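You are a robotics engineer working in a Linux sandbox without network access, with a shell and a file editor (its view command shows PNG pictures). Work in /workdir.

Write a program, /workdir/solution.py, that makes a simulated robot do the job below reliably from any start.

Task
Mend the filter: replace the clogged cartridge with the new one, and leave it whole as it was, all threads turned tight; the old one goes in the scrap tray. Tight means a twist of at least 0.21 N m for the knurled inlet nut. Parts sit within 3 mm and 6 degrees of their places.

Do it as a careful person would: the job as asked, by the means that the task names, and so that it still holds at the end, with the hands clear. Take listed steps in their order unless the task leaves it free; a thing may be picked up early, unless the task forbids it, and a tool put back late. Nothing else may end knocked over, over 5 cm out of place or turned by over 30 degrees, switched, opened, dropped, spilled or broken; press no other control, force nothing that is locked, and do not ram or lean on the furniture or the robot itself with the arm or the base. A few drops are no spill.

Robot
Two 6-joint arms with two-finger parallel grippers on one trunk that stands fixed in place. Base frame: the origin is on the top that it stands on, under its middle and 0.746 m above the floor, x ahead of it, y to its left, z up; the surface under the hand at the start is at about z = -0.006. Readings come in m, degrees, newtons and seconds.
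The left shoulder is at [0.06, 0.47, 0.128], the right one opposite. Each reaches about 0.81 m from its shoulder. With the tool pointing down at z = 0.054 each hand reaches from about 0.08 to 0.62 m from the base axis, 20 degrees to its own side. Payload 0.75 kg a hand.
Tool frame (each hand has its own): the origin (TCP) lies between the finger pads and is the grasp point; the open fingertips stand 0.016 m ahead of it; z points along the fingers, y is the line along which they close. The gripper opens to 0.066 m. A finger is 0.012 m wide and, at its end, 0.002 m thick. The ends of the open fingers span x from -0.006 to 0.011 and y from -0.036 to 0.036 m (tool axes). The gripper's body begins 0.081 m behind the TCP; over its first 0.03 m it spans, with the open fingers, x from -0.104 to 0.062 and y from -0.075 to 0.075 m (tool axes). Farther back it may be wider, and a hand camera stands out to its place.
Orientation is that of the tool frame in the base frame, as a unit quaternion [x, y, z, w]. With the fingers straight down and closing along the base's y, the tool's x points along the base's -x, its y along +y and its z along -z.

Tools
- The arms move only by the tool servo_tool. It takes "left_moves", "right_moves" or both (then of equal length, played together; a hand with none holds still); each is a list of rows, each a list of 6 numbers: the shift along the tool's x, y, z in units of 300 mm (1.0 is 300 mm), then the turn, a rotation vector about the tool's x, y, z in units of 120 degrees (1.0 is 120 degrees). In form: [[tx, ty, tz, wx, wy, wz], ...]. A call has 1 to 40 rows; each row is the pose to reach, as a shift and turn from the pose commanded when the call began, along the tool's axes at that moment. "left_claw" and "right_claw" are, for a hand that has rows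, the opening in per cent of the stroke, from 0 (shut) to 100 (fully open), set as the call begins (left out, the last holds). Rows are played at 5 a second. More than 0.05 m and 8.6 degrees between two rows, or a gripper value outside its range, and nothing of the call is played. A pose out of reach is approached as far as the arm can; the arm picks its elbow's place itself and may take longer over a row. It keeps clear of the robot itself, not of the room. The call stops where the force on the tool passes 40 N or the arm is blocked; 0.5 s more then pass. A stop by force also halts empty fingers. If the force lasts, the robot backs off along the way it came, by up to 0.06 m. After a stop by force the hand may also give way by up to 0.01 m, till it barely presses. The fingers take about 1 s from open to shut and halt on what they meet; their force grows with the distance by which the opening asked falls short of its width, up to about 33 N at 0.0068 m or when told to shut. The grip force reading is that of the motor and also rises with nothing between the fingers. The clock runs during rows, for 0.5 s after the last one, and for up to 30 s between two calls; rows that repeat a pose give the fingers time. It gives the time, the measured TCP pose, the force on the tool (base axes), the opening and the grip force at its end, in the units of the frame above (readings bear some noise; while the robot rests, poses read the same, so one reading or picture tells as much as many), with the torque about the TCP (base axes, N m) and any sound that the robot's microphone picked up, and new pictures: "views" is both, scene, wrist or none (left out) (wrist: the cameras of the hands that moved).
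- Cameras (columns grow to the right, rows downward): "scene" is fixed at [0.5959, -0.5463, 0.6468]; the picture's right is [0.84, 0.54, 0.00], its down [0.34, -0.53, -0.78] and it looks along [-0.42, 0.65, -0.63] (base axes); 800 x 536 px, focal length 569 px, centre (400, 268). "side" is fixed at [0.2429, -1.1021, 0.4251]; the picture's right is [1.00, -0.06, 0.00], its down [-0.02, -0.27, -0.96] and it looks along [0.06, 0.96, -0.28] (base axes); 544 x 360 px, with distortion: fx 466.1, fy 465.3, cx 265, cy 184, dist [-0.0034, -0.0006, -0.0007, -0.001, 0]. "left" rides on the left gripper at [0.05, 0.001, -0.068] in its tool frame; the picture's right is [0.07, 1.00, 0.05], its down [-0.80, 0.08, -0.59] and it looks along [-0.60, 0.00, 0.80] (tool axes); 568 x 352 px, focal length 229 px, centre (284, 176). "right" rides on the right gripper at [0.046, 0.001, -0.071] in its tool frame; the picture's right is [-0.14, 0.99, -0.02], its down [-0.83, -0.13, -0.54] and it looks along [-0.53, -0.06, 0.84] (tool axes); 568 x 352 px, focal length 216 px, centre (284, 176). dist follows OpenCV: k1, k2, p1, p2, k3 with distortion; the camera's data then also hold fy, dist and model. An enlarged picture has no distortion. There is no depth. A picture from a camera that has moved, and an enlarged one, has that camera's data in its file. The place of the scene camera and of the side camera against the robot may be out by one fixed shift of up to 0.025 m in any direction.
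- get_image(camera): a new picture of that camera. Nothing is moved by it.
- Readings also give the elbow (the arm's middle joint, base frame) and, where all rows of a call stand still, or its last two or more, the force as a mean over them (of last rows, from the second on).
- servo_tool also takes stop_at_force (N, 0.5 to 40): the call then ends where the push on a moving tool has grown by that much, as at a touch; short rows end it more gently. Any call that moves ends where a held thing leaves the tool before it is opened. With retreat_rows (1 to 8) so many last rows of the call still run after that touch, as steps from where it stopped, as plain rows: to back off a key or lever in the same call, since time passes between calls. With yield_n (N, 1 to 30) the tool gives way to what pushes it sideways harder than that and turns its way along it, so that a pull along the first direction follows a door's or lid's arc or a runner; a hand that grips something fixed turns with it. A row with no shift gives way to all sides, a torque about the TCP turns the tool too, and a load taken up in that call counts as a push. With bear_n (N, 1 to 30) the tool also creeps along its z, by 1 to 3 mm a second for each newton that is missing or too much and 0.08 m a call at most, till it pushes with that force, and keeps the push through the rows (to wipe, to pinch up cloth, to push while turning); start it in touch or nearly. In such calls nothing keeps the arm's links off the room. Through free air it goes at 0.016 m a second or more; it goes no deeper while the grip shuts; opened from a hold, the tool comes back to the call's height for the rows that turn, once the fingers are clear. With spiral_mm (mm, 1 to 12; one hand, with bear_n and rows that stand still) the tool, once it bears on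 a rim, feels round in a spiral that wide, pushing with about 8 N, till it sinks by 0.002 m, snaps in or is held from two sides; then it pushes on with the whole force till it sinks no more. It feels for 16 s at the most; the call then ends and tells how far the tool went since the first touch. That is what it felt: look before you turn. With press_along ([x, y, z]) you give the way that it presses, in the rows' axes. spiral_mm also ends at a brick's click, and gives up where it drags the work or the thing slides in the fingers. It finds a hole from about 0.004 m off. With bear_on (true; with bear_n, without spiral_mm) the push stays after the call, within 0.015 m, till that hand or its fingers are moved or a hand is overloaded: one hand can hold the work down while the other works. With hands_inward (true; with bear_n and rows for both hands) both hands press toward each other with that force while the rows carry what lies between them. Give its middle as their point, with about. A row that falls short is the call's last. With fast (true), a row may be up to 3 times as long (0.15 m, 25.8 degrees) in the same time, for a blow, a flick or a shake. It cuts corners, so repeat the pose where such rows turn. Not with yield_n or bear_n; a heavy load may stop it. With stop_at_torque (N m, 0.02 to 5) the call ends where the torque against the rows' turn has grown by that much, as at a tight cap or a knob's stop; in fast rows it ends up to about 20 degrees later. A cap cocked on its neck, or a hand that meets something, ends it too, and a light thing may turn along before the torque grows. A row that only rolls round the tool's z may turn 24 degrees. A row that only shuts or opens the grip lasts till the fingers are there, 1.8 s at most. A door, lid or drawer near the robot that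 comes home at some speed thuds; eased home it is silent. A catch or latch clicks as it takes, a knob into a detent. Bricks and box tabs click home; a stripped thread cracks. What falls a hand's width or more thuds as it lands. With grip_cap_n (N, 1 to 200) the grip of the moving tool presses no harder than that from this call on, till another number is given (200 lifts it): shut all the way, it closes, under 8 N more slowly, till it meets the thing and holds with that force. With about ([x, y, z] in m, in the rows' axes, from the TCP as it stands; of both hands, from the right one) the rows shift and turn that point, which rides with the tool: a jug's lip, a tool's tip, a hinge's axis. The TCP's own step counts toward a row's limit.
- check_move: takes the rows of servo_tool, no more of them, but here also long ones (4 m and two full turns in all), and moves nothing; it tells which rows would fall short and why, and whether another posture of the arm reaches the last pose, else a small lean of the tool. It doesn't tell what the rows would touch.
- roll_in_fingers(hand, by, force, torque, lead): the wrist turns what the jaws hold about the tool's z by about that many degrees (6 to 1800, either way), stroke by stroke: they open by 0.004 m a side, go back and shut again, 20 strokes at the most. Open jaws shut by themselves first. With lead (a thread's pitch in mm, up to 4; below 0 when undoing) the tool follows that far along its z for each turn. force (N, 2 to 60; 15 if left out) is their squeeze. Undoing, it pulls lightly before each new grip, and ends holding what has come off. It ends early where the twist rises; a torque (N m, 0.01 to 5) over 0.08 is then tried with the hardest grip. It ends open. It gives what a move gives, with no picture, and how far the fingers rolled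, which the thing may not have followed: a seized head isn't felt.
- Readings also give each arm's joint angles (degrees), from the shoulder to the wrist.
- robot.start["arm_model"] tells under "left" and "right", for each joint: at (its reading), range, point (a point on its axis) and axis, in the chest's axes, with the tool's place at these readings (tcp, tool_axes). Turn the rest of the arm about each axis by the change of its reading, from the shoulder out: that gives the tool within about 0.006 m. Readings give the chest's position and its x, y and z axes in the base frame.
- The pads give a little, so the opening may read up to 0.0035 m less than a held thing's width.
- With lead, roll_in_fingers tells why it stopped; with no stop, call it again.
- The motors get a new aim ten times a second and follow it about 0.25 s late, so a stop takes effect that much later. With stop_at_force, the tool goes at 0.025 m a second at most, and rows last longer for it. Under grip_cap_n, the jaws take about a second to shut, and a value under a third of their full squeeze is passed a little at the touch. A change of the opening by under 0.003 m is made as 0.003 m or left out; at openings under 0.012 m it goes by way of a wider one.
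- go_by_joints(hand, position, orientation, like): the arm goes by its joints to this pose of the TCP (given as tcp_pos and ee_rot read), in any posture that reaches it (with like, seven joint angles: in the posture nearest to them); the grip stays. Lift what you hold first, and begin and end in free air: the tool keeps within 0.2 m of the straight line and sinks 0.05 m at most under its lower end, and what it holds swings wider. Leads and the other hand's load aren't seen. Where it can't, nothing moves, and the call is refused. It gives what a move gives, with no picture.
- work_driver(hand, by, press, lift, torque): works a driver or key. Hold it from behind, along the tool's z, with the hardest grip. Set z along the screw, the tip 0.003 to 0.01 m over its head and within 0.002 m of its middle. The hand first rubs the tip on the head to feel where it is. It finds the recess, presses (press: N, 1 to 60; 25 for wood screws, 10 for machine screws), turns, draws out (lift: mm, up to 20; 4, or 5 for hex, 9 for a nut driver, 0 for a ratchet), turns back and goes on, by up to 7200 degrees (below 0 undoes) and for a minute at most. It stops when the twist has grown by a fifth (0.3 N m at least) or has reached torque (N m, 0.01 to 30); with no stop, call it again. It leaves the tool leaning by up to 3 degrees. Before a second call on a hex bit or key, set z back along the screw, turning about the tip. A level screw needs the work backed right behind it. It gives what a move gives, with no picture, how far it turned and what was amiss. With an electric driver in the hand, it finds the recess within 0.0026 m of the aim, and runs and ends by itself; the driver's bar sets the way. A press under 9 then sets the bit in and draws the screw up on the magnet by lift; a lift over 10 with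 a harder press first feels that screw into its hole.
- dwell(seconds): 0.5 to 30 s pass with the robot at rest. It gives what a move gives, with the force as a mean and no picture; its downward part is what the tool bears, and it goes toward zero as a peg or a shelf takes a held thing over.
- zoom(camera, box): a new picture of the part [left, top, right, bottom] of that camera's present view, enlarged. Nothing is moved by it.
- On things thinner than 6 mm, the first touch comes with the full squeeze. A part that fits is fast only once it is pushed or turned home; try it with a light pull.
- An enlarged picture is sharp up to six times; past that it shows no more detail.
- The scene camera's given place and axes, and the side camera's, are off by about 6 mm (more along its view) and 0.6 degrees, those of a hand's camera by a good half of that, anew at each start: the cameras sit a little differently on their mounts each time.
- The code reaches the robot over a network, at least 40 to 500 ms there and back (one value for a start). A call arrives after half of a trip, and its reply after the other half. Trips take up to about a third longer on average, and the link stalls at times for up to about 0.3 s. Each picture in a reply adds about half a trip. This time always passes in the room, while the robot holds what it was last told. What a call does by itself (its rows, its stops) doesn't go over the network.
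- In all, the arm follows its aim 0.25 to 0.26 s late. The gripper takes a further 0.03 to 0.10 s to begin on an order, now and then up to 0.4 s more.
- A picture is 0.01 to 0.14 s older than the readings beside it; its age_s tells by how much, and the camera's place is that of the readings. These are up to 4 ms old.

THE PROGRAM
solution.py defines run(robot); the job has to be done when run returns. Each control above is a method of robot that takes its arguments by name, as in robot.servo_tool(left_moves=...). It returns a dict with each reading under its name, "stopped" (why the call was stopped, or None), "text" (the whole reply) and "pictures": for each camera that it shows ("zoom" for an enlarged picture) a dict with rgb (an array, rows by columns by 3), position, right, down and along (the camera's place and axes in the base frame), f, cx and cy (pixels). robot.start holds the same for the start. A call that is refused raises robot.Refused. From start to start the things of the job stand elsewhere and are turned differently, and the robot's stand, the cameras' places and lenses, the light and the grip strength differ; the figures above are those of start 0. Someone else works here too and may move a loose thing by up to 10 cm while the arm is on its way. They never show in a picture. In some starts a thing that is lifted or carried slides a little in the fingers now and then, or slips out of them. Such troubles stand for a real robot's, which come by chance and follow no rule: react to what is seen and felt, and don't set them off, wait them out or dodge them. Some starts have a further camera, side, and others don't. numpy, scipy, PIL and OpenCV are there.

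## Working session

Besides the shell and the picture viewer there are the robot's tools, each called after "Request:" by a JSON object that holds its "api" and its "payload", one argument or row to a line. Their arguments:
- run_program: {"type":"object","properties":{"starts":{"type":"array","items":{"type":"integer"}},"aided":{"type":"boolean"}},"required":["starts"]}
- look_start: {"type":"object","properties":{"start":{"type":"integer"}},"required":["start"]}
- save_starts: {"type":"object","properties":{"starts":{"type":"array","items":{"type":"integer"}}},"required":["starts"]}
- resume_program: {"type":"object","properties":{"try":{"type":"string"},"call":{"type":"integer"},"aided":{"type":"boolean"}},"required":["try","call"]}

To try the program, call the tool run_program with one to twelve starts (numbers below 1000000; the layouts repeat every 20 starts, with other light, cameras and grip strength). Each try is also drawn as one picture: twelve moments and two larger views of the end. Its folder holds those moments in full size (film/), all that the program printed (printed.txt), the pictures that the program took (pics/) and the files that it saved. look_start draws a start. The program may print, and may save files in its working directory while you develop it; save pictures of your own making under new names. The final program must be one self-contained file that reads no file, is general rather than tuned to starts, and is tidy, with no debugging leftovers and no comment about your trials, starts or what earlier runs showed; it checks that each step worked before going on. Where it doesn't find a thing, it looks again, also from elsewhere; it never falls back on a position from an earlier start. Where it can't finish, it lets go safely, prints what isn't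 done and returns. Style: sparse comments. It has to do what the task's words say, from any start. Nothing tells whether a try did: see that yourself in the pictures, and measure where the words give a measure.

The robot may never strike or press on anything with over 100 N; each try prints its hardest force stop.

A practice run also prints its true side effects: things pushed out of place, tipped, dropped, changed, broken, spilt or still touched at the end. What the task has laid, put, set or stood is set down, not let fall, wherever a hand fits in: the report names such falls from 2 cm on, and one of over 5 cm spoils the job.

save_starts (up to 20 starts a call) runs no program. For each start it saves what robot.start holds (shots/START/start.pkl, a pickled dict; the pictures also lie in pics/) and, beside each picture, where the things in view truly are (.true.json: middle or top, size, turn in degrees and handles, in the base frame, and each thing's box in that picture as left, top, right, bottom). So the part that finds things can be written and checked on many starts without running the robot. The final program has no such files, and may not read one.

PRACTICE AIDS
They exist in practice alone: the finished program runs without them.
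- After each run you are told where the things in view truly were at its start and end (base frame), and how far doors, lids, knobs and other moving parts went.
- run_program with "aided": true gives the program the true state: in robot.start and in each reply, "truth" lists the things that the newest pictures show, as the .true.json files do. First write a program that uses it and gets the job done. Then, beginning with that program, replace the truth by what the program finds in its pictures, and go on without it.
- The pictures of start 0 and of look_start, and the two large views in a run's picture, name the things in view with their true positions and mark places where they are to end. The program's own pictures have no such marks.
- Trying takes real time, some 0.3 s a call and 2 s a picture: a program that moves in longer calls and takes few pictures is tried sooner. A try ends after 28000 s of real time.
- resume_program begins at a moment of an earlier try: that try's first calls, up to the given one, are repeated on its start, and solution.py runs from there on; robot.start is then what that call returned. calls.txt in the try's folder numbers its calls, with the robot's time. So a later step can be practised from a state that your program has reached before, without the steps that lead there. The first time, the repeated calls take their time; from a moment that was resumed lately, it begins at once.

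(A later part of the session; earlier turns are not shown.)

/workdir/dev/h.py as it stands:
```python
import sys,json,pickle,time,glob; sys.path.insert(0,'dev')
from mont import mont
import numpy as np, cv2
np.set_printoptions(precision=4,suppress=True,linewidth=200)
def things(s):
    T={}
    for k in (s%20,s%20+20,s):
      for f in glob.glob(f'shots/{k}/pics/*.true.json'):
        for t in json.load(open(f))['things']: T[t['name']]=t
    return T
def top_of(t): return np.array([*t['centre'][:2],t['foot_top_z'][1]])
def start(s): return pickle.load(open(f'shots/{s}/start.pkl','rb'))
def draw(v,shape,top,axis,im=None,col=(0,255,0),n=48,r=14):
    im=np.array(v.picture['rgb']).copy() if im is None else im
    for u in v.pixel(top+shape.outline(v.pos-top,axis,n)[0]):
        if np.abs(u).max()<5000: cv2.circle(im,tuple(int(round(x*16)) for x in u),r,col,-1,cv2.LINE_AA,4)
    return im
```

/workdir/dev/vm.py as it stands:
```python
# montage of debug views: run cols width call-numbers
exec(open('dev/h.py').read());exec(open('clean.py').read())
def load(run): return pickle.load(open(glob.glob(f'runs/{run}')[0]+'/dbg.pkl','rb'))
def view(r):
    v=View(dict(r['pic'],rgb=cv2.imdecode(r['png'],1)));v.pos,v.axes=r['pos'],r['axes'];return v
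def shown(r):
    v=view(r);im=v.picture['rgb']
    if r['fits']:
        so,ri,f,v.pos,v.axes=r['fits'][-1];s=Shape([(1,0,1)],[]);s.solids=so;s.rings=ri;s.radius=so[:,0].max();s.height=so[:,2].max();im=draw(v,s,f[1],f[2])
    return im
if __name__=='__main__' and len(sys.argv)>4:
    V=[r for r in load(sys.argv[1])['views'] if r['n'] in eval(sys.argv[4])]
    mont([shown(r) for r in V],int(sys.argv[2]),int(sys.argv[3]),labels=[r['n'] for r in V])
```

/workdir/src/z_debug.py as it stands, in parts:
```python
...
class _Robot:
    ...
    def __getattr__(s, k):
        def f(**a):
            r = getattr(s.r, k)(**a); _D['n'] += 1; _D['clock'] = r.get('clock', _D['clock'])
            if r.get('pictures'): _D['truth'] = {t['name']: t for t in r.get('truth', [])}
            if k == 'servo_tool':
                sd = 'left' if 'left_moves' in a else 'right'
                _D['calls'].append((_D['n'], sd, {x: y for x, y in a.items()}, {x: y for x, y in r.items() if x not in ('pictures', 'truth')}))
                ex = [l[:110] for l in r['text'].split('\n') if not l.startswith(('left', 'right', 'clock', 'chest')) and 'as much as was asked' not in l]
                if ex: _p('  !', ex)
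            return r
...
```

Request:
{"api": "run_program", "payload": {
  "starts": [1,14,15,18,7,4],
  "aided": true
}}

```text
start 1: the simulator could not run this start; take another

start 14: the program ran to its end; ended at 1864 s after 763 calls; force stops 0; side effects: sf clogged was dropped, not set down; picture: runs/018_start14/film.png
truly, at the start (base frame, m): new cartridge middle [0.211, -0.107, 0.01], turned 78.0 degrees; filter shell middle [0.217, 0.094, 0.078], turned -99.0 degrees; knurled inlet nut middle [0.217, 0.094, 0.132], turned -62.0 degrees; scrap top [0.228, -0.233, 0.002], turned -111.0 degrees; leaflet middle [0.48, 0.014, 0.133], turned -112.0 degrees; scrap tray middle [0.228, -0.233, 0.009], turned -111.0 degrees
truly, at the end (base frame, m): mineral cartridge middle [0.217, 0.094, 0.056], turned -99.0 degrees; new cartridge middle [0.212, -0.108, 0.01], turned 79.0 degrees; carbon cartridge middle [0.33, 0.182, 0.01], turned -73.0 degrees; filter shell middle [0.101, 0.169, 0.038], turned -109.0 degrees; knurled inlet nut middle [0.241, 0.23, 0.011], turned 39.0 degrees; clogged cartridge middle [0.215, -0.109, 0.032], turned -154.0 degrees; scrap top [0.228, -0.233, 0.002], turned -111.0 degrees; scrap tray middle [0.228, -0.233, 0.009], turned -111.0 degrees
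DROP clogged cartridge [-71.3 -89.1 138.7]
DROP clogged cartridge [ -16.1 -183.7  139. ]
Stopped: the clogged cartridge is nowhere to be seen. Not done: put the clogged cartridge in the scrap tray, fit the new cartridge, close the filter, tighten the nut.

start 15: the program ran to its end; ended at 1528 s after 708 calls; force stops 0; side effects: none; picture: runs/018_start15/film.png
truly, at the start (base frame, m): new cartridge middle [0.222, -0.014, 0.01], turned -44.0 degrees; filter shell middle [0.34, 0.011, 0.081], turned -98.0 degrees; knurled inlet nut middle [0.34, 0.011, 0.135], turned -98.0 degrees; scrap top [0.327, -0.22, 0.003], turned -46.0 degrees; scrap tray middle [0.327, -0.22, 0.009], turned -46.0 degrees; leaflet middle [0.628, -0.121, 0.123], turned -80.0 degrees
truly, at the end (base frame, m): mineral cartridge middle [0.34, 0.011, 0.058], turned -98.0 degrees; new cartridge middle [0.341, 0.011, 0.081], turned -83.0 degrees; carbon cartridge middle [0.34, 0.011, 0.104], turned 144.0 degrees; filter shell middle [0.34, 0.011, 0.081], turned -98.0 degrees; knurled inlet nut middle [0.34, 0.011, 0.135], turned 117.0 degrees; clogged cartridge middle [0.324, -0.217, 0.014], turned -126.0 degrees; scrap top [0.327, -0.22, 0.003], turned -46.0 degrees; scrap tray middle [0.327, -0.22, 0.009], turned -46.0 degrees
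DROP carbon cartridge [-46.3  11.9 163.6]
DROP clogged cartridge [-172.2  -51.4  143.8]
DROP carbon cartridge [-56.8  16.3 160.8]
DROP nut [-86.3 137.6 120.9]
DROP nut [-48.2 176.5 155. ]
the nut slipped out of the fingers
The filter is mended; the nut took 0.38 N m.

start 18: the program ran to its end; ended at 1617 s after 789 calls; force stops 1, the hardest at 42 N; side effects: none; picture: runs/018_start18/film.png
truly, at the start (base frame, m): new cartridge middle [0.352, 0.053, 0.011], turned -94.0 degrees; filter shell middle [0.264, 0.105, 0.082], turned -81.0 degrees; knurled inlet nut middle [0.264, 0.105, 0.136], turned 159.0 degrees; scrap top [0.264, -0.116, 0.003], turned -54.0 degrees; scrap tray middle [0.264, -0.116, 0.01], turned -54.0 degrees; leaflet middle [0.522, 0.25, 0.122], turned -75.0 degrees
truly, at the end (base frame, m): filter shell middle [0.264, 0.105, 0.082], turned -95.0 degrees; knurled inlet nut middle [0.264, 0.105, 0.135], turned -116.0 degrees; clogged cartridge middle [0.262, -0.114, 0.015], turned -67.0 degrees; scrap top [0.264, -0.116, 0.003], turned -54.0 degrees; leaflet middle [0.522, 0.25, 0.122], turned -75.0 degrees; scrap tray middle [0.264, -0.116, 0.01], turned -54.0 degrees
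DROP nut [-22.5 162.  101.2]
DROP shell [-65.9  47.1 197.7]
the shell is not where it was
the shell is not where it was
the shell is not where it was
DROP shell [-309.5  173.    52.2]
the left arm was held up: stopped in row 9 (left hand): the force on the tool passed its limit at 42 N (the readings are from after the stop); the commanded pose is now the measured one
the shell is not where it was
DROP carbon cartridge [-119.1  -51.   122.1]
DROP carbon cartridge [-128.9  -70.9   36.5]
DROP clogged cartridge [-25.5 -45.8 161.8]
The filter is mended; the nut took 0.35 N m.

start 7: the program ran to its end; ended at 1684 s after 695 calls; force stops 0; side effects: sf clogged on the floor; sf clogged was dropped, not set down; picture: runs/018_start7/film.png
truly, at the start (base frame, m): new cartridge middle [0.234, 0.029, 0.007], turned 160.0 degrees; filter shell middle [0.277, 0.137, 0.08], turned -84.0 degrees; knurled inlet nut middle [0.277, 0.137, 0.136], turned -161.0 degrees; scrap top [0.358, -0.105, -0.001], turned -174.0 degrees; scrap tray middle [0.358, -0.105, 0.006], turned -174.0 degrees; leaflet middle [0.616, 0.074, 0.134], turned -82.0 degrees
truly, at the end (base frame, m): mineral cartridge middle [0.277, 0.137, 0.056], turned -84.0 degrees; new cartridge middle [0.234, 0.029, 0.007], turned 160.0 degrees; carbon cartridge middle [0.148, 0.08, 0.007], turned -102.0 degrees; filter shell middle [0.304, 0.274, 0.037], turned -64.0 degrees; knurled inlet nut middle [0.144, 0.181, 0.009], turned 93.0 degrees; scrap top [0.357, -0.104, -0.001], turned -175.0 degrees; scrap tray middle [0.357, -0.104, 0.006], turned -175.0 degrees
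DROP clogged cartridge [  43.2 -314.8  172.8]
Stopped: the clogged cartridge is nowhere to be seen. Not done: put the clogged cartridge in the scrap tray, fit the new cartridge, close the filter, tighten the nut.

start 4: the program ran to its end; ended at 1069 s after 502 calls; force stops 0; side effects: none; picture: runs/018_start4/film.png
truly, at the start (base frame, m): new cartridge middle [0.356, -0.061, 0.004], turned 28.0 degrees; filter shell middle [0.268, 0.108, 0.073], turned -87.0 degrees; knurled inlet nut middle [0.268, 0.108, 0.127], turned -115.0 degrees; scrap top [0.216, -0.042, -0.003], turned 156.0 degrees; scrap tray middle [0.216, -0.042, 0.003], turned 156.0 degrees; leaflet middle [0.588, 0.027, 0.125], turned -86.0 degrees
truly, at the end (base frame, m): new cartridge middle [0.356, -0.061, 0.004], turned 28.0 degrees; filter shell middle [0.268, 0.108, 0.073], turned -87.0 degrees; knurled inlet nut middle [0.205, 0.083, 0.008], turned -41.0 degrees; scrap top [0.216, -0.042, -0.003], turned 156.0 degrees
DROP nut [-82.5  68.4 143.8]
the fingers found no room beside the nut
the fingers found no room beside the nut
the fingers found no room beside the nut
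the fingers found no room beside the nut
the fingers found no room beside the nut
the fingers found no room beside the nut
the fingers missed the nut
the fingers found no room beside the nut
the fingers found no room beside the nut
the fingers found no room beside the nut
the fingers found no room beside the nut
the fingers found no room beside the nut
the fingers found no room beside the nut
the fingers found no room beside the nut
the fingers found no room beside the nut
Stopped: the nut could not be put aside. Not done: open the filter, put the clogged cartridge in the scrap tray, fit the new cartridge, close the filter, tighten the nut.
```

```bash
cd /workdir; ls runs/018_start1 2>/dev/null; f() { grep -vE 'locate|colour|is_part|roll |settle' runs/$1/log.txt | awk -v a=$2 -v b=$3 '{n=$0; sub(/^\[ */,"",n); n=n+0; if(n>=a&&n<=b) print}' | cut -c1-170; }; declare -f f > dev/f.sh; grep -n '>>' runs/018_start4/log.txt | head -3; grep '>>' runs/018_start18/log.txt | cut -c1-80;  grep '>>' runs/018_start14/log.txt; grep '>>' runs/018_start7/log.txt; grep -h confirmed runs/018_start15/log.txt runs/018_start18/log.txt
```

```text
log.txt
pics
printed.txt
solution.py
70:[141   260] >> DROP nut [-82.5  68.4 143.8]
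142:[179   339] >> the fingers found no room beside the nut
161:[194   371] >> the fingers found no room beside the nut
[132   256] >> DROP nut [-22.5 162.  101.2]
[182   340] >> DROP shell [-65.9  47.1 197.7]
[211   431] >> the shell is not where it was
[221   466] >> the shell is not where it was
[229   492] >> the shell is not where it was
[262   552] >> DROP shell [-309.5  173.    52.2]
[292   616] >> the left arm was held up: stopped in row 9 (left hand): the force
[302   634] >> the shell is not where it was
[453   947] >> DROP carbon cartridge [-119.1  -51.   122.1]
[472   985] >> DROP carbon cartridge [-128.9  -70.9   36.5]
[513  1053] >> DROP clogged cartridge [-25.5 -45.8 161.8]
[787  1609] >> The filter is mended; the nut took 0.35 N m.
[199   330] >> DROP clogged cartridge [-71.3 -89.1 138.7]
[237   413] >> DROP clogged cartridge [ -16.1 -183.7  139. ]
[761  1856] >> Stopped: the clogged cartridge is nowhere to be seen. Not done: put the clogged cartridge in the scrap tray, fit the new cartridge, close the filter, tighten the nut.
[252   403] >> DROP clogged cartridge [  43.2 -314.8  172.8]
[693  1677] >> Stopped: the clogged cartridge is nowhere to be seen. Not done: put the clogged cartridge in the scrap tray, fit the new cartridge, close the filter, tighten the nut.
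[ 61   123]    confirmed [225.7  -9.9  13.6] [-0. -0.  1.] TRUE [([0.222, -0.014, 0.01], 0)]
[204   388]    not confirmed TRUE [([0.152, 0.106, 0.01], 0)]
[221   427]     not confirmed TRUE [([0.152, 0.106, 0.01], 0)]
[260   549]     not confirmed TRUE [([0.152, 0.106, 0.01], 0)]
[264   564]     not confirmed TRUE [([0.152, 0.106, 0.01], 0)]
[268   578]     not confirmed TRUE [([0.152, 0.106, 0.01], 0)]
[286   637]     not confirmed TRUE [([0.152, 0.106, 0.01], 0)]
[290   651]     not confirmed TRUE [([0.152, 0.106, 0.01], 0)]
[302   671]     confirmed [152.8 107.9  14.2] [-0. -0.  1.] TRUE [([0.152, 0.106, 0.01], 0)]
[348   748]    confirmed [174.3 -27.   14.2] [0. 0. 1.] TRUE [([0.171, -0.03, 0.01], 0)]
[446   926]    not confirmed TRUE []
[458   954]     confirmed [180.2  55.8  15.5] [-0. -0.  1.] TRUE []
[537  1081]    confirmed [256.4 154.2  15.1] [ 0.  -0.9 -0.5] TRUE [([0.256, 0.151, 0.014], 117)]
[557  1126]    not confirmed TRUE [([0.182, 0.253, 0.012], 0)]
[579  1177]     confirmed [184.4 258.2   6. ] [ 0. -0.  1.] TRUE [([0.182, 0.253, 0.012], 0)]
[604  1223]    confirmed [230.1 186.8  10.1] [0. 0. 1.] TRUE [([0.228, 0.182, 0.012], 0)]
[ 66   127]    confirmed [359.   60.8  13.7] [0. 0. 1.] TRUE [([0.352, 0.053, 0.011], 0)]
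[138   272]    confirmed [245.1 268.1  12. ] [0. 0. 1.] TRUE [([0.243, 0.263, 0.013], 0)]
[188   355]    not confirmed TRUE [([-0.065, 0.321, 0.027], 90)]
[209   424]     confirmed [-60.3 320.2  24.3] [ 0.9 -0.5  0.1] TRUE [([-0.065, 0.321, 0.027], 90)]
[219   459]    confirmed [-60.5 320.1  24. ] [ 0.9 -0.5  0.1] TRUE [([-0.065, 0.321, 0.027], 90)]
[227   486]    confirmed [-61.  320.7  24.9] [ 0.9 -0.5  0.1] TRUE [([-0.065, 0.321, 0.027], 90)]
[235   511]    confirmed [-61.1 320.9  25. ] [ 0.9 -0.5  0.1] TRUE [([-0.065, 0.321, 0.027], 90)]
[270   580]    confirmed [-80.  237.8  25.6] [ 0.8 -0.7  0.1] TRUE [([-0.085, 0.239, 0.027], 90)]
[308   651]    confirmed [155.  165.7  26.3] [ 0.7 -0.7 -0.1] TRUE [([0.152, 0.161, 0.026], 90)]
[346   728]    not confirmed TRUE [([0.126, 0.152, 0.027], 90)]
[366   789]     confirmed [131.4 157.7  30.3] [0. 1. 0.] TRUE [([0.126, 0.152, 0.027], 90)]
[406   861]    confirmed [159.3 173.4  31. ] [ 0.1  1.  -0. ] TRUE [([0.146, 0.17, 0.027], 90)]
[459   961]    confirmed [122.3  52.4  14.3] [-0.  0.  1.] TRUE [([0.115, 0.049, 0.011], 0)]
[478   999]    confirmed [139.6  46.7  14.9] [-0.  0.  1.] TRUE [([0.132, 0.042, 0.011], 0)]
[519  1067]    not confirmed TRUE [([0.248, 0.012, 0.021], 90)]
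[537  1111]     confirmed [255.5  18.5  22.4] [-0.3  1.  -0. ] TRUE [([0.248, 0.012, 0.021], 90)]
```

```bash
cd /workdir && . dev/f.sh; tail -5 runs/018_start1/log.txt | cut -c1-200; cat runs/018_start1/printed.txt; f 018_start18 209 420 | grep -v 'recognise s' | grep -v spot
```

```text
[1181  3177]    is_part False 0.30 half 0.10 m 0.87 axis [ 1.  -0.3  0.1]
[1182  3177]    recognise right 0.45 m 0.99 [283.9  38.   25.6] axis [ 0.1 -0.9 -0.5]
[1182  3177]    is_part False 0.45 half 0.17 m 0.99 axis [ 0.1 -0.9 -0.5]
[1183  3177]    recognise right 0.44 m 0.99 [287.2  42.3  19.6] axis [ 0.2 -0.8 -0.5]
[1183  3177]    is_part False 0.44 half 0.14 m 0.99 axis [ 0.2 -0.8 -0.5]
DROP clogged cartridge [ -15.5 -108.8  140.1]
DROP clogged cartridge [  17.3 -123.7   80.5]
the fingers found no room beside the clogged cartridge
DROP new cartridge [-60.4 -80.4 103.8]
the new cartridge is not where it was
the new cartridge is not where it was
the new cartridge is not where it was
DROP new cartridge [116.4 311.8  34. ]
DROP carbon cartridge [-102.6  -81.4   80.3]
the shell is not where it was
DROP nut [-76.1  37.7 160. ]
the nut is not where it was
the fingers found no room beside the nut
the fingers found no room beside the nut
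the fingers found no room beside the nut
the fingers found no room beside the nut
the fingers found no room beside the nut
the nut is not where it was
[209   424]      recognise left 0.53 m 0.00 [-60.3 320.2  24.3] axis [ 0.9 -0.5  0.1]
[209   424]     confirmed [-60.3 320.2  24.3] [ 0.9 -0.5  0.1] TRUE [([-0.065, 0.321, 0.027], 90)]
[209   424]  plan left [-61.2 320.7  30.2] q [-93.1 -81.3 136.7 -39.4  62.8 -34.1] lean 40
[211   431]  sight shell False [-25.8 299.   27. ] TRUE err [ 39.2 -22.  -39. ] tilt 90
[211   431] >> the shell is not where it was
[211   431] STEP shell aside
[211   431]  RECOVER shell
[213   436]   CONFIRM shell [-60.3 320.2   1.5] [ 850.3 -522.1   66.5]
[215   442]     recognise left 0.46 m 0.00 [-58.  327.8  31.2] axis [ 0.9 -0.5  0. ]
[217   450]     recognise left 0.42 m 0.00 [-73.7 328.9  27.3] axis [ 0.8 -0.5 -0.3]
[219   459]     recognise left 0.55 m 0.00 [-60.5 320.1  24. ] axis [ 0.9 -0.5  0.1]
[219   459]    confirmed [-60.5 320.1  24. ] [ 0.9 -0.5  0.1] TRUE [([-0.065, 0.321, 0.027], 90)]
[219   459]  plan left [-61.3 320.6  30. ] q [-93.  -81.3 136.8 -39.6  62.7 -34.2] lean 40
[221   466]  sight shell False [-25.8 299.1  26.8] TRUE err [ 39.2 -21.9 -39.2] tilt 90
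[221   466] >> the shell is not where it was
[221   466] STEP shell aside
[221   466]  RECOVER shell
[223   471]   CONFIRM shell [-60.5 320.1   1.5] [ 853.3 -517.1   67.1]
[225   477]     recognise left 0.46 m 0.00 [-58.3 327.8  31. ] axis [ 0.9 -0.5  0. ]
[227   486]     recognise left 0.53 m 0.00 [-61.  320.7  24.9] axis [ 0.9 -0.5  0.1]
[227   486]    confirmed [-61.  320.7  24.9] [ 0.9 -0.5  0.1] TRUE [([-0.065, 0.321, 0.027], 90)]
[227   486]  plan left [-61.9 321.2  30.9] q [-93.2 -81.6 136.9 -39.6  62.8 -34.4] lean 40
[229   492]  sight shell False [-26.4 299.7  27.6] TRUE err [ 38.6 -21.3 -38.4] tilt 90
[229   492] >> the shell is not where it was
[229   492] STEP shell aside
[229   492]  RECOVER shell
[231   497]   CONFIRM shell [-61.  320.7   1.5] [ 853.3 -517.2   65.9]
[233   503]     recognise left 0.46 m 0.00 [-58.5 327.8  30.9] axis [ 0.9 -0.5  0. ]
[235   511]     recognise left 0.53 m 0.00 [-61.1 320.9  25. ] axis [ 0.9 -0.5  0.1]
[235   511]    confirmed [-61.1 320.9  25. ] [ 0.9 -0.5  0.1] TRUE [([-0.065, 0.321, 0.027], 90)]
[235   511]  plan left [-61.9 321.4  30.9] q [-93.1 -81.7 137.  -39.7  62.7 -34.5] lean 40
[237   518]  sight shell True [-27.5 302.1  28.1] TRUE err [ 37.5 -18.9 -37.9] tilt 90
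[255   541]  feel False left [-0.9 -0.8 -0.9] F [0.7, -0.8, 2.6]
[258   544]  grip shell 0.31 [-41.7   0.1 -18.5] [-43.7   0. ] w 0.0528 top-foot [-295.2  193.1   29.8] TRUE err [ 38.7 -19.7 -39.7] tilt 90
[260   547]  grip shell 0.32 [-42.3  -0.6 -18.4] [-43.7   0. ] w 0.0528 top-foot [-294.6  197.    41.5] TRUE err [ 38.2 -19.8 -40.1] tilt 90
[260   547]  SET_DOWN left [148.  180.   82.6]
[262   552] >> DROP shell [-309.5  173.    52.2]
[262   552] STEP shell aside
[262   552]  RECOVER shell
[264   556]   CONFIRM shell [-48.4 275.8   1.5] [ 855.1 -518.5    3.9]
[266   563]     recognise left 0.44 m 0.00 [-66.6 246.1  36. ] axis [-0.8  0.6  0.1]
[268   571]     recognise left 0.48 m 0.00 [-81.2 239.3  30.3] axis [ 0.8 -0.6  0. ]
[270   580]     recognise left 0.54 m 0.00 [-80.  237.8  25.6] axis [ 0.8 -0.7  0.1]
[270   580]    confirmed [-80.  237.8  25.6] [ 0.8 -0.7  0.1] TRUE [([-0.085, 0.239, 0.027], 90)]
[270   580]  plan left [-80.7 238.4  31.6] q [-97.9 -66.9 115.4 -34.9  70.1 -36.2] lean 40
[272   586]  sight shell True [-50.1 214.1  28.5] TRUE err [ 34.9 -24.9 -37.5] tilt 90
[287   607]  feel False left [-0.2 -0.8  1.6] F [-0.5, -1.5, 3.3]
[290   610]  grip shell 0.33 [-38.9   1.  -21.6] [-43.8   0. ] w 0.0532 top-foot [-315.9  101.7   40.9] TRUE err [ 37.  -27.1 -40.6] tilt 90
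[290   610]  SET_DOWN left [148.  180.   82.6]
[291   613]     ! ['stops so far: 1, the hardest at 42 N', 'stopped in row 9 (left hand): the force on the tool passed its limit at 42 N (the readings are from after the 
[292   616]     ! ['stops so far: 1, the hardest at 42 N']
[292   616] >> the left arm was held up: stopped in row 9 (left hand): the force on the tool passed its limit at 42 N (the readings are from after the stop); the commande
[292   616] STEP shell aside
[292   616]  SET_DOWN left [148.  180.   82.6]
[293   620]     ! ['stops so far: 1, the hardest at 42 N']
[294   620]   grip shell 0.14 [-38.9   1.  -21.6] [-43.8   0. ] w 0.0507 top-foot [-125.4   65.8   97.3] TRUE err [ 13.5   2.  -14.2] tilt 37
[295   622]     ! ['stops so far: 1, the hardest at 42 N']
[296   623]      ! ['stops so far: 1, the hardest at 42 N']
[297   625]      ! ['stops so far: 1, the hardest at 42 N']
[298   626]      ! ['stops so far: 1, the hardest at 42 N']
[298   626]   feel True left [-1.3 -1.6 19.5] F [2.0, 0.8, 5.5]
[299   627]     ! ['stops so far: 1, the hardest at 42 N']
[300   629]     ! ['stops so far: 1, the hardest at 42 N']
[300   629]  plan left [146.5 178.2  70.2] q [-73.8 -80.5 112.7   0.6  57.8  -4.1] lean 1
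[301   634]    ! ['stops so far: 1, the hardest at 42 N']
[302   634]  sight shell False [146.3 178.1  90.2] TRUE err [-5.7 17.1 25.2] tilt 90
[302   634] >> the shell is not where it was
[302   634] STEP shell aside
[302   634]  RECOVER shell
[303   636]     ! ['stops so far: 1, the hardest at 42 N']
[304   639]   CONFIRM shell [146.7 178.2   1.5] [  -8.8   -2.4 1000. ]
[305   642]       ! ['stops so far: 1, the hardest at 42 N']
[306   642]     recognise left 0.59 m 0.00 [158.5 162.   23.6] axis [ 0.8 -0.7  0.1]
[307   651]       ! ['stops so far: 1, the hardest at 42 N']
[308   651]     recognise left 0.47 m 0.00 [155.  165.7  26.3] axis [ 0.7 -0.7 -0.1]
[308   651]    confirmed [155.  165.7  26.3] [ 0.7 -0.7 -0.1] TRUE [([0.152, 0.161, 0.026], 90)]
[308   651]  plan left [154.2 166.4  32.3] q [-72.7 -73.8 113.    0.   50.8 149.8] lean 0
[309   656]    ! ['stops so far: 1, the hardest at 42 N']
[310   656]  sight shell True [185.7 139.7  24. ] TRUE err [ 33.7 -21.3 -41. ] tilt 90
[311   658]     ! ['stops so far: 1, the hardest at 42 N']
[312   660]     ! ['stops so far: 1, the hardest at 42 N']
[313   661]     ! ['stops so far: 1, the hardest at 42 N']
[314   662]     ! ['stops so far: 1, the hardest at 42 N']
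[315   664]     ! ['stops so far: 1, the hardest at 42 N']
[316   665]     ! ['stops so far: 1, the hardest at 42 N']
[317   666]     ! ['stops so far: 1, the hardest at 42 N']
[318   668]     ! ['stops so far: 1, the hardest at 42 N']
[319   669]     ! ['stops so far: 1, the hardest at 42 N']
[320   671]     ! ['stops so far: 1, the hardest at 42 N']
[321   672]     ! ['stops so far: 1, the hardest at 42 N']
[322   674]     ! ['stops so far: 1, the hardest at 42 N']
[322   674]  feel False left [ 0.9 -1.5  1.3] F [0.1, -0.5, 2.9]
[323   675]    ! ['stops so far: 1, the hardest at 42 N']
[324   677]    ! ['stops so far: 1, the hardest at 42 N']
[325   678]    ! ['stops so far: 1, the hardest at 42 N']
[326   678]  grip shell 0.25 [40.9 -0.  10.1] [57.2 -0. ] w 0.0524 top-foot [-86.   25.9  41.5] TRUE err [ 33.8 -21.9 -42.1] tilt 90
[326   678]  SET_DOWN left [148.  180.   82.6]
[327   685]     ! ['stops so far: 1, the hardest at 42 N']
[328   685]   grip shell 0.27 [42.  -0.4  7.8] [57.3  0. ] w 0.0524 top-foot [-120.9   65.4   93.5] TRUE err [  4.9  35.6 -28.1] tilt 46
[329   688]     ! ['stops so far: 1, the hardest at 42 N']
[330   689]      ! ['stops so far: 1, the hardest at 42 N']
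[331   690]      ! ['stops so far: 1, the hardest at 42 N']
[332   692]      ! ['stops so far: 1, the hardest at 42 N']
[333   693]      ! ['stops so far: 1, the hardest at 42 N']
[334   694]      ! ['stops so far: 1, the hardest at 42 N']
[335   696]      ! ['stops so far: 1, the hardest at 42 N']
[335   696]   feel True left [0.4 0.5 8.7] F [0.4, -2.0, 8.9]
[336   697]     ! ['stops so far: 1, the hardest at 42 N']
[337   699]     ! ['stops so far: 1, the hardest at 42 N']
[338   699]  sight shell False [148.4 180.4  74.1] TRUE err [22.4 28.4 16.1] tilt 90
[338   699] STEP shell aside
[338   699]  RECOVER shell
[339   701]     ! ['stops so far: 1, the hardest at 42 N']
[340   704]   CONFIRM shell [148.4 151.1   1.5] [  1.9 722.6 691.3]
[341   709]       ! ['stops so far: 1, the hardest at 42 N']
[342   709]     recognise left 0.38 m 0.00 [135.5 162.7  37.7] axis [-0.1 -0.9  0.5]
[343   717]       ! ['stops so far: 1, the hardest at 42 N']
[344   717]     recognise left 0.43 m 0.00 [206.6 166.5  33.9] axis [ 0.9  0.  -0.4]
[345   728]       ! ['stops so far: 1, the hardest at 42 N']
[346   728]     recognise left 0.36 m 0.00 [132.9 150.8  22.2] axis [-0.  1.  0.]
[346   728]    not confirmed TRUE [([0.126, 0.152, 0.027], 90)]
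[346   728]   SEARCH shell
[347   736]      ! ['stops so far: 1, the hardest at 42 N']
[360   736]    CONFIRM shell [135.7 158.3   1.5] [ 43.2 998.2  41.6]
[361   772]        ! ['stops so far: 1, the hardest at 42 N']
[362   772]      recognise left 0.45 m 0.00 [130.6 157.3  31.5] axis [-0.  1. -0.]
[363   780]        ! ['stops so far: 1, the hardest at 42 N']
[364   780]      recognise left 0.42 m 0.00 [137.8 151.8  47.8] axis [0.9 0.  0.3]
[365   789]        ! ['stops so far: 1, the hardest at 42 N']
[366   789]      recognise left 0.48 m 0.00 [131.4 157.7  30.3] axis [0. 1. 0.]
[366   789]     confirmed [131.4 157.7  30.3] [0. 1. 0.] TRUE [([0.126, 0.152, 0.027], 90)]
[366   789]  plan left [131.4 156.7  36.3] q [-73.6 -82.8 126.5 -12.3  27.6  26.7] lean 20
[367   794]    ! ['stops so far: 1, the hardest at 42 N']
[368   794]  sight shell True [130.4 198.   30.4] TRUE err [  4.4  46.  -27.6] tilt 90
[369   796]     ! ['stops so far: 1, the hardest at 42 N']
[370   797]     ! ['stops so far: 1, the hardest at 42 N']
[371   799]     ! ['stops so far: 1, the hardest at 42 N']
[372   800]     ! ['stops so far: 1, the hardest at 42 N']
[373   801]     ! ['stops so far: 1, the hardest at 42 N']
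[374   802]     ! ['stops so far: 1, the hardest at 42 N']
[375   803]     ! ['stops so far: 1, the hardest at 42 N']
[376   805]     ! ['stops so far: 1, the hardest at 42 N']
[377   806]     ! ['stops so far: 1, the hardest at 42 N']
[378   807]     ! ['stops so far: 1, the hardest at 42 N']
[379   808]     ! ['stops so far: 1, the hardest at 42 N']
[380   810]     ! ['stops so far: 1, the hardest at 42 N']
[381   811]     ! ['stops so far: 1, the hardest at 42 N']
[382   812]     ! ['stops so far: 1, the hardest at 42 N']
[383   813]     ! ['stops so far: 1, the hardest at 42 N']
[384   814]     ! ['stops so far: 1, the hardest at 42 N']
[384   814]  feel False left [ 0.3  1.4 -0.7] F [0.2, -0.4, 2.4]
[385   816]    ! ['stops so far: 1, the hardest at 42 N']
[386   818]    ! ['stops so far: 1, the hardest at 42 N']
[387   818]  grip shell 0.49 [38.7 -0.4 -8.5] [54.1  0. ] w 0.0528 top-foot [-140.6   87.    45.9] TRUE err [  5.2  45.2 -28.7] tilt 90
[387   818]  SET_DOWN left [148.  180.   82.6]
[388   822]     ! ['stops so far: 1, the hardest at 42 N']
[389   822]   grip shell 0.28 [39.6 -0.9 -4.6] [55.3 -0. ] w 0.0528 top-foot [-122.4   72.2   98.3] TRUE err [  4.4  28.4 -16.3] tilt 34
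[390   824]     ! ['stops so far: 1, the hardest at 42 N']
[391   826]      ! ['stops so far: 1, the hardest at 42 N']
[392   827]      ! ['stops so far: 1, the hardest at 42 N']
[393   828]      ! ['stops so far: 1, the hardest at 42 N']
[394   830]      ! ['stops so far: 1, the hardest at 42 N']
[395   831]      ! ['stops so far: 1, the hardest at 42 N']
[395   831]   feel True left [ 0.1  0.8 10.8] F [-0.4, -4.8, 8.0]
[396   832]     ! ['stops so far: 1, the hardest at 42 N']
[397   834]     ! ['stops so far: 1, the hardest at 42 N']
[398   834]  sight shell False [148.2 180.8  82.9] TRUE err [ 2.2 10.8 25.9] tilt 90
[398   834] STEP shell aside
[398   834]  RECOVER shell
[399   836]     ! ['stops so far: 1, the hardest at 42 N']
[400   839]   CONFIRM shell [148.2 158.1   1.5] [  1.7 559.5 828.8]
[401   844]       ! ['stops so far: 1, the hardest at 42 N']
[402   844]     recognise left 0.48 m 0.00 [150.5 175.2  31.6] axis [ 0.1  1.  -0. ]
[403   852]       ! ['stops so far: 1, the hardest at 42 N']
[404   852]     recognise left 0.39 m 0.00 [152.3 169.5  23.1] axis [0.1 1.  0. ]
[405   861]       ! ['stops so far: 1, the hardest at 42 N']
[406   861]     recognise left 0.42 m 0.00 [173.2 184.6  54. ] axis [ 0.1 -1.   0.3]
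[406   861]    confirmed [159.3 173.4  31. ] [ 0.1  1.  -0. ] TRUE [([0.146, 0.17, 0.027], 90)]
[406   861]  plan left [159.2 172.4  37.1] q [-57.3 -85.3 139.3 -84.8  22.8 -65.7] lean 40
[407   872]    ! ['stops so far: 1, the hardest at 42 N']
[408   875]    ! ['stops so far: 1, the hardest at 42 N']
[409   875]  sight shell True [154.  216.   29.4] TRUE err [  8.   46.  -27.6] tilt 90
[409   875]  plan left [150.5 174.6  35.5] q [-58.8 -85.9 140.5 -86.8  22.3 -64.2] lean 40
[410   878]    ! ['stops so far: 1, the hardest at 42 N']
[411   878]  sight shell True [153.8 216.1  28.8] TRUE err [  7.8  46.1 -28.2] tilt 90
[412   880]     ! ['stops so far: 1, the hardest at 42 N']
[413   881]     ! ['stops so far: 1, the hardest at 42 N']
[414   883]     ! ['stops so far: 1, the hardest at 42 N']
[415   884]     ! ['stops so far: 1, the hardest at 42 N']
[416   885]     ! ['stops so far: 1, the hardest at 42 N']
[417   887]     ! ['stops so far: 1, the hardest at 42 N']
[418   888]     ! ['stops so far: 1, the hardest at 42 N']
[419   890]     ! ['stops so far: 1, the hardest at 42 N']
[420   891]     ! ['stops so far: 1, the hardest at 42 N']
```

```bash
cd /workdir && . dev/f.sh; sed -i "s/if not l.startswith(('left', 'right', 'clock', 'chest'))/if not l.startswith(('left', 'right', 'clock', 'chest', 'stops so'))/" src/z_debug.py; f 018_start4 141 330 | grep -E 'confirmed|plan|feel|sight' | head -40; echo; grep -n 'DROP nut' runs/018_start1/log.txt;  f 018_start1 700 1200 | grep -E 'confirmed|plan|feel|>>' | tail -32; python3 dev/vm.py 018_start4 4 380 'range(143,170)'
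```

```text
[147   274]    not confirmed TRUE [([0.206, 0.084, 0.008], 90)]
[169   325]     confirmed [196.8  80.1   8.2] [ 0.7  0.7 -0. ] TRUE [([0.206, 0.084, 0.008], 90)]
[169   325]  plan left [192.   75.8  14.2] q [ -85.6  -41.4   74.2   30.7   85.1 -138.1] lean 40
[171   329]  sight nut True [205.7  87.2   7.8] TRUE err [ -0.3   3.2 -18.2] tilt 90
[178   338]  feel True left [-0.7  0.4 16.5] F [-0.3, 0.1, 3.9]
[185   357]    confirmed [195.7  80.   11.2] [0.8 0.7 0. ] TRUE [([0.206, 0.084, 0.008], 90)]
[185   357]  plan left [190.7  75.7  17.1] q [ -86.   -42.    74.8   31.1   84.7 -137.5] lean 40
[187   362]  sight nut True [206.4  87.6   7.2] TRUE err [  0.4   3.6 -18.8] tilt 90
[193   370]  feel True left [ 0.   0.3 18. ] F [-1.5, -0.7, 4.4]
[202   397]    confirmed [196.4  80.1   8.9] [0.7 0.7 0. ] TRUE [([0.206, 0.084, 0.008], 90)]
[202   397]  plan left [191.5  75.7  14.9] q [ -85.7  -41.5   74.3   30.8   85.1 -138.1] lean 40
[204   402]  sight nut True [205.   86.8   8.1] TRUE err [ -1.    2.8 -17.9] tilt 90
[212   412]  feel True left [-0.7 -0.  14.7] F [-1.1, -0.5, 6.2]
[219   431]    confirmed [196.1  79.8  10.3] [0.8 0.7 0. ] TRUE [([0.206, 0.084, 0.008], 90)]
[219   431]  plan left [191.2  75.5  16.2] q [ -85.9  -41.7   74.5   30.9   84.9 -137.7] lean 40
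[221   436]  sight nut True [203.8  85.8   8.7] TRUE err [ -2.2   1.8 -17.3] tilt 90
[232   449]  feel True left [-0.5 -0.4 12.7] F [-1.2, -1.9, 10.0]
[239   469]    confirmed [195.8  80.   10.3] [0.8 0.7 0. ] TRUE [([0.206, 0.084, 0.008], 90)]
[239   469]  plan left [190.9  75.8  16.2] q [ -86.   -41.9   74.8   31.1   84.7 -137.6] lean 40
[241   473]  sight nut True [203.9  85.7   8.8] TRUE err [ -2.1   1.7 -17.2] tilt 90
[248   483]  feel True left [-0.6  0.5 12.4] F [-0.6, -3.7, 5.5]
[255   502]    confirmed [196.   79.8  10.2] [0.8 0.7 0. ] TRUE [([0.206, 0.084, 0.008], 90)]
[255   502]  plan left [191.1  75.5  16.1] q [ -85.9  -41.8   74.6   31.    84.9 -137.7] lean 40
[257   506]  sight nut True [203.8  85.9   8.7] TRUE err [ -2.2   1.9 -17.3] tilt 90
[264   516]  feel True left [-0.4  0.7 13. ] F [-1.8, -4.4, 6.8]
[271   535]    confirmed [196.   80.   10.1] [0.8 0.7 0. ] TRUE [([0.206, 0.084, 0.008], 90)]
[271   535]  plan left [191.   75.8  16. ] q [ -86.   -41.9   74.9   31.2   84.6 -137.5] lean 40
[273   539]  sight nut True [203.7  85.6   8.6] TRUE err [ -2.3   1.6 -17.4] tilt 90
[280   549]  feel True left [-1.4 -1.7 11.8] F [0.0, 0.0, 2.2]
[290   572]    confirmed [195.5  78.6   8.9] [0.7 0.7 0. ] TRUE [([0.205, 0.083, 0.008], 90)]
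[290   572]  plan left [191.2  73.7  14.9] q [-84.7 -39.2  70.   28.   89.2  38.8] lean 40
[292   579]  sight nut True [204.1  87.5   7.7] TRUE err [ -0.9   4.5 -19.3] tilt 90
[298   587]  feel True left [-0.9  1.7 14.4] F [-0.5, -2.3, 5.7]
[305   604]    confirmed [195.8  78.6   8.3] [ 0.7  0.8 -0. ] TRUE [([0.205, 0.083, 0.008], 90)]
[305   604]  plan left [191.6  73.6  14.4] q [-84.5 -38.9  69.6  27.6  89.6  38.4] lean 40
[307   611]  sight nut True [203.8  87.6   7. ] TRUE err [ -1.2   4.6 -20. ] tilt 90
[315   622]  feel True left [ 0.1  0.1 15. ] F [-1.3, 4.1, 5.7]
[322   638]    not confirmed TRUE [([0.205, 0.083, 0.008], 90)]

450:[570  1066] >> DROP nut [-76.1  37.7 160. ]
[700  1358]  plan left [108.8 153.5  16.8] q [-78.8 -79.8 128.3 -10.5  22.3  20.7] lean 20
[711  1375]  feel False left [-1.8 -0.3 -1.3] F [-0.3, -2.2, 2.5]
[723  1394]   feel True left [ 0.5 -0.8  7.8] F [0.2, 2.1, 4.9]
[725  1397]  plan left [108.5 154.3  11.1] q [-81.3 -70.7 114.    0.   46.7   8.6] lean 0
[727  1400] >> the nut is not where it was
[733  1417]    not confirmed TRUE [([0.112, 0.171, 0.01], 90)]
[749  1468]     not confirmed TRUE [([0.112, 0.171, 0.01], 90)]
[767  1516]     not confirmed TRUE [([0.112, 0.171, 0.01], 90)]
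[780  1555]     not confirmed TRUE [([0.112, 0.171, 0.01], 90)]
[792  1616]     not confirmed TRUE [([0.112, 0.171, 0.01], 90)]
[809  1688]     not confirmed TRUE [([0.112, 0.171, 0.01], 90)]
[904  2091]     not confirmed TRUE [([0.112, 0.171, 0.01], 90)]
[910  2114]     not confirmed TRUE [([0.112, 0.171, 0.01], 90)]
[929  2200]     not confirmed TRUE [([0.112, 0.171, 0.01], 90)]
[946  2284]     not confirmed TRUE [([0.112, 0.171, 0.01], 90)]
[950  2298]     not confirmed TRUE [([0.112, 0.171, 0.01], 90)]
[1021  2535]     not confirmed TRUE [([0.112, 0.171, 0.01], 90)]
[1025  2550]     not confirmed TRUE [([0.112, 0.171, 0.01], 90)]
[1045  2619]     not confirmed TRUE [([0.112, 0.171, 0.01], 90)]
[1154  3076]     not confirmed TRUE [([0.112, 0.171, 0.01], 90)]
[1173  3162]     not confirmed TRUE [([0.112, 0.171, 0.01], 90)]
```

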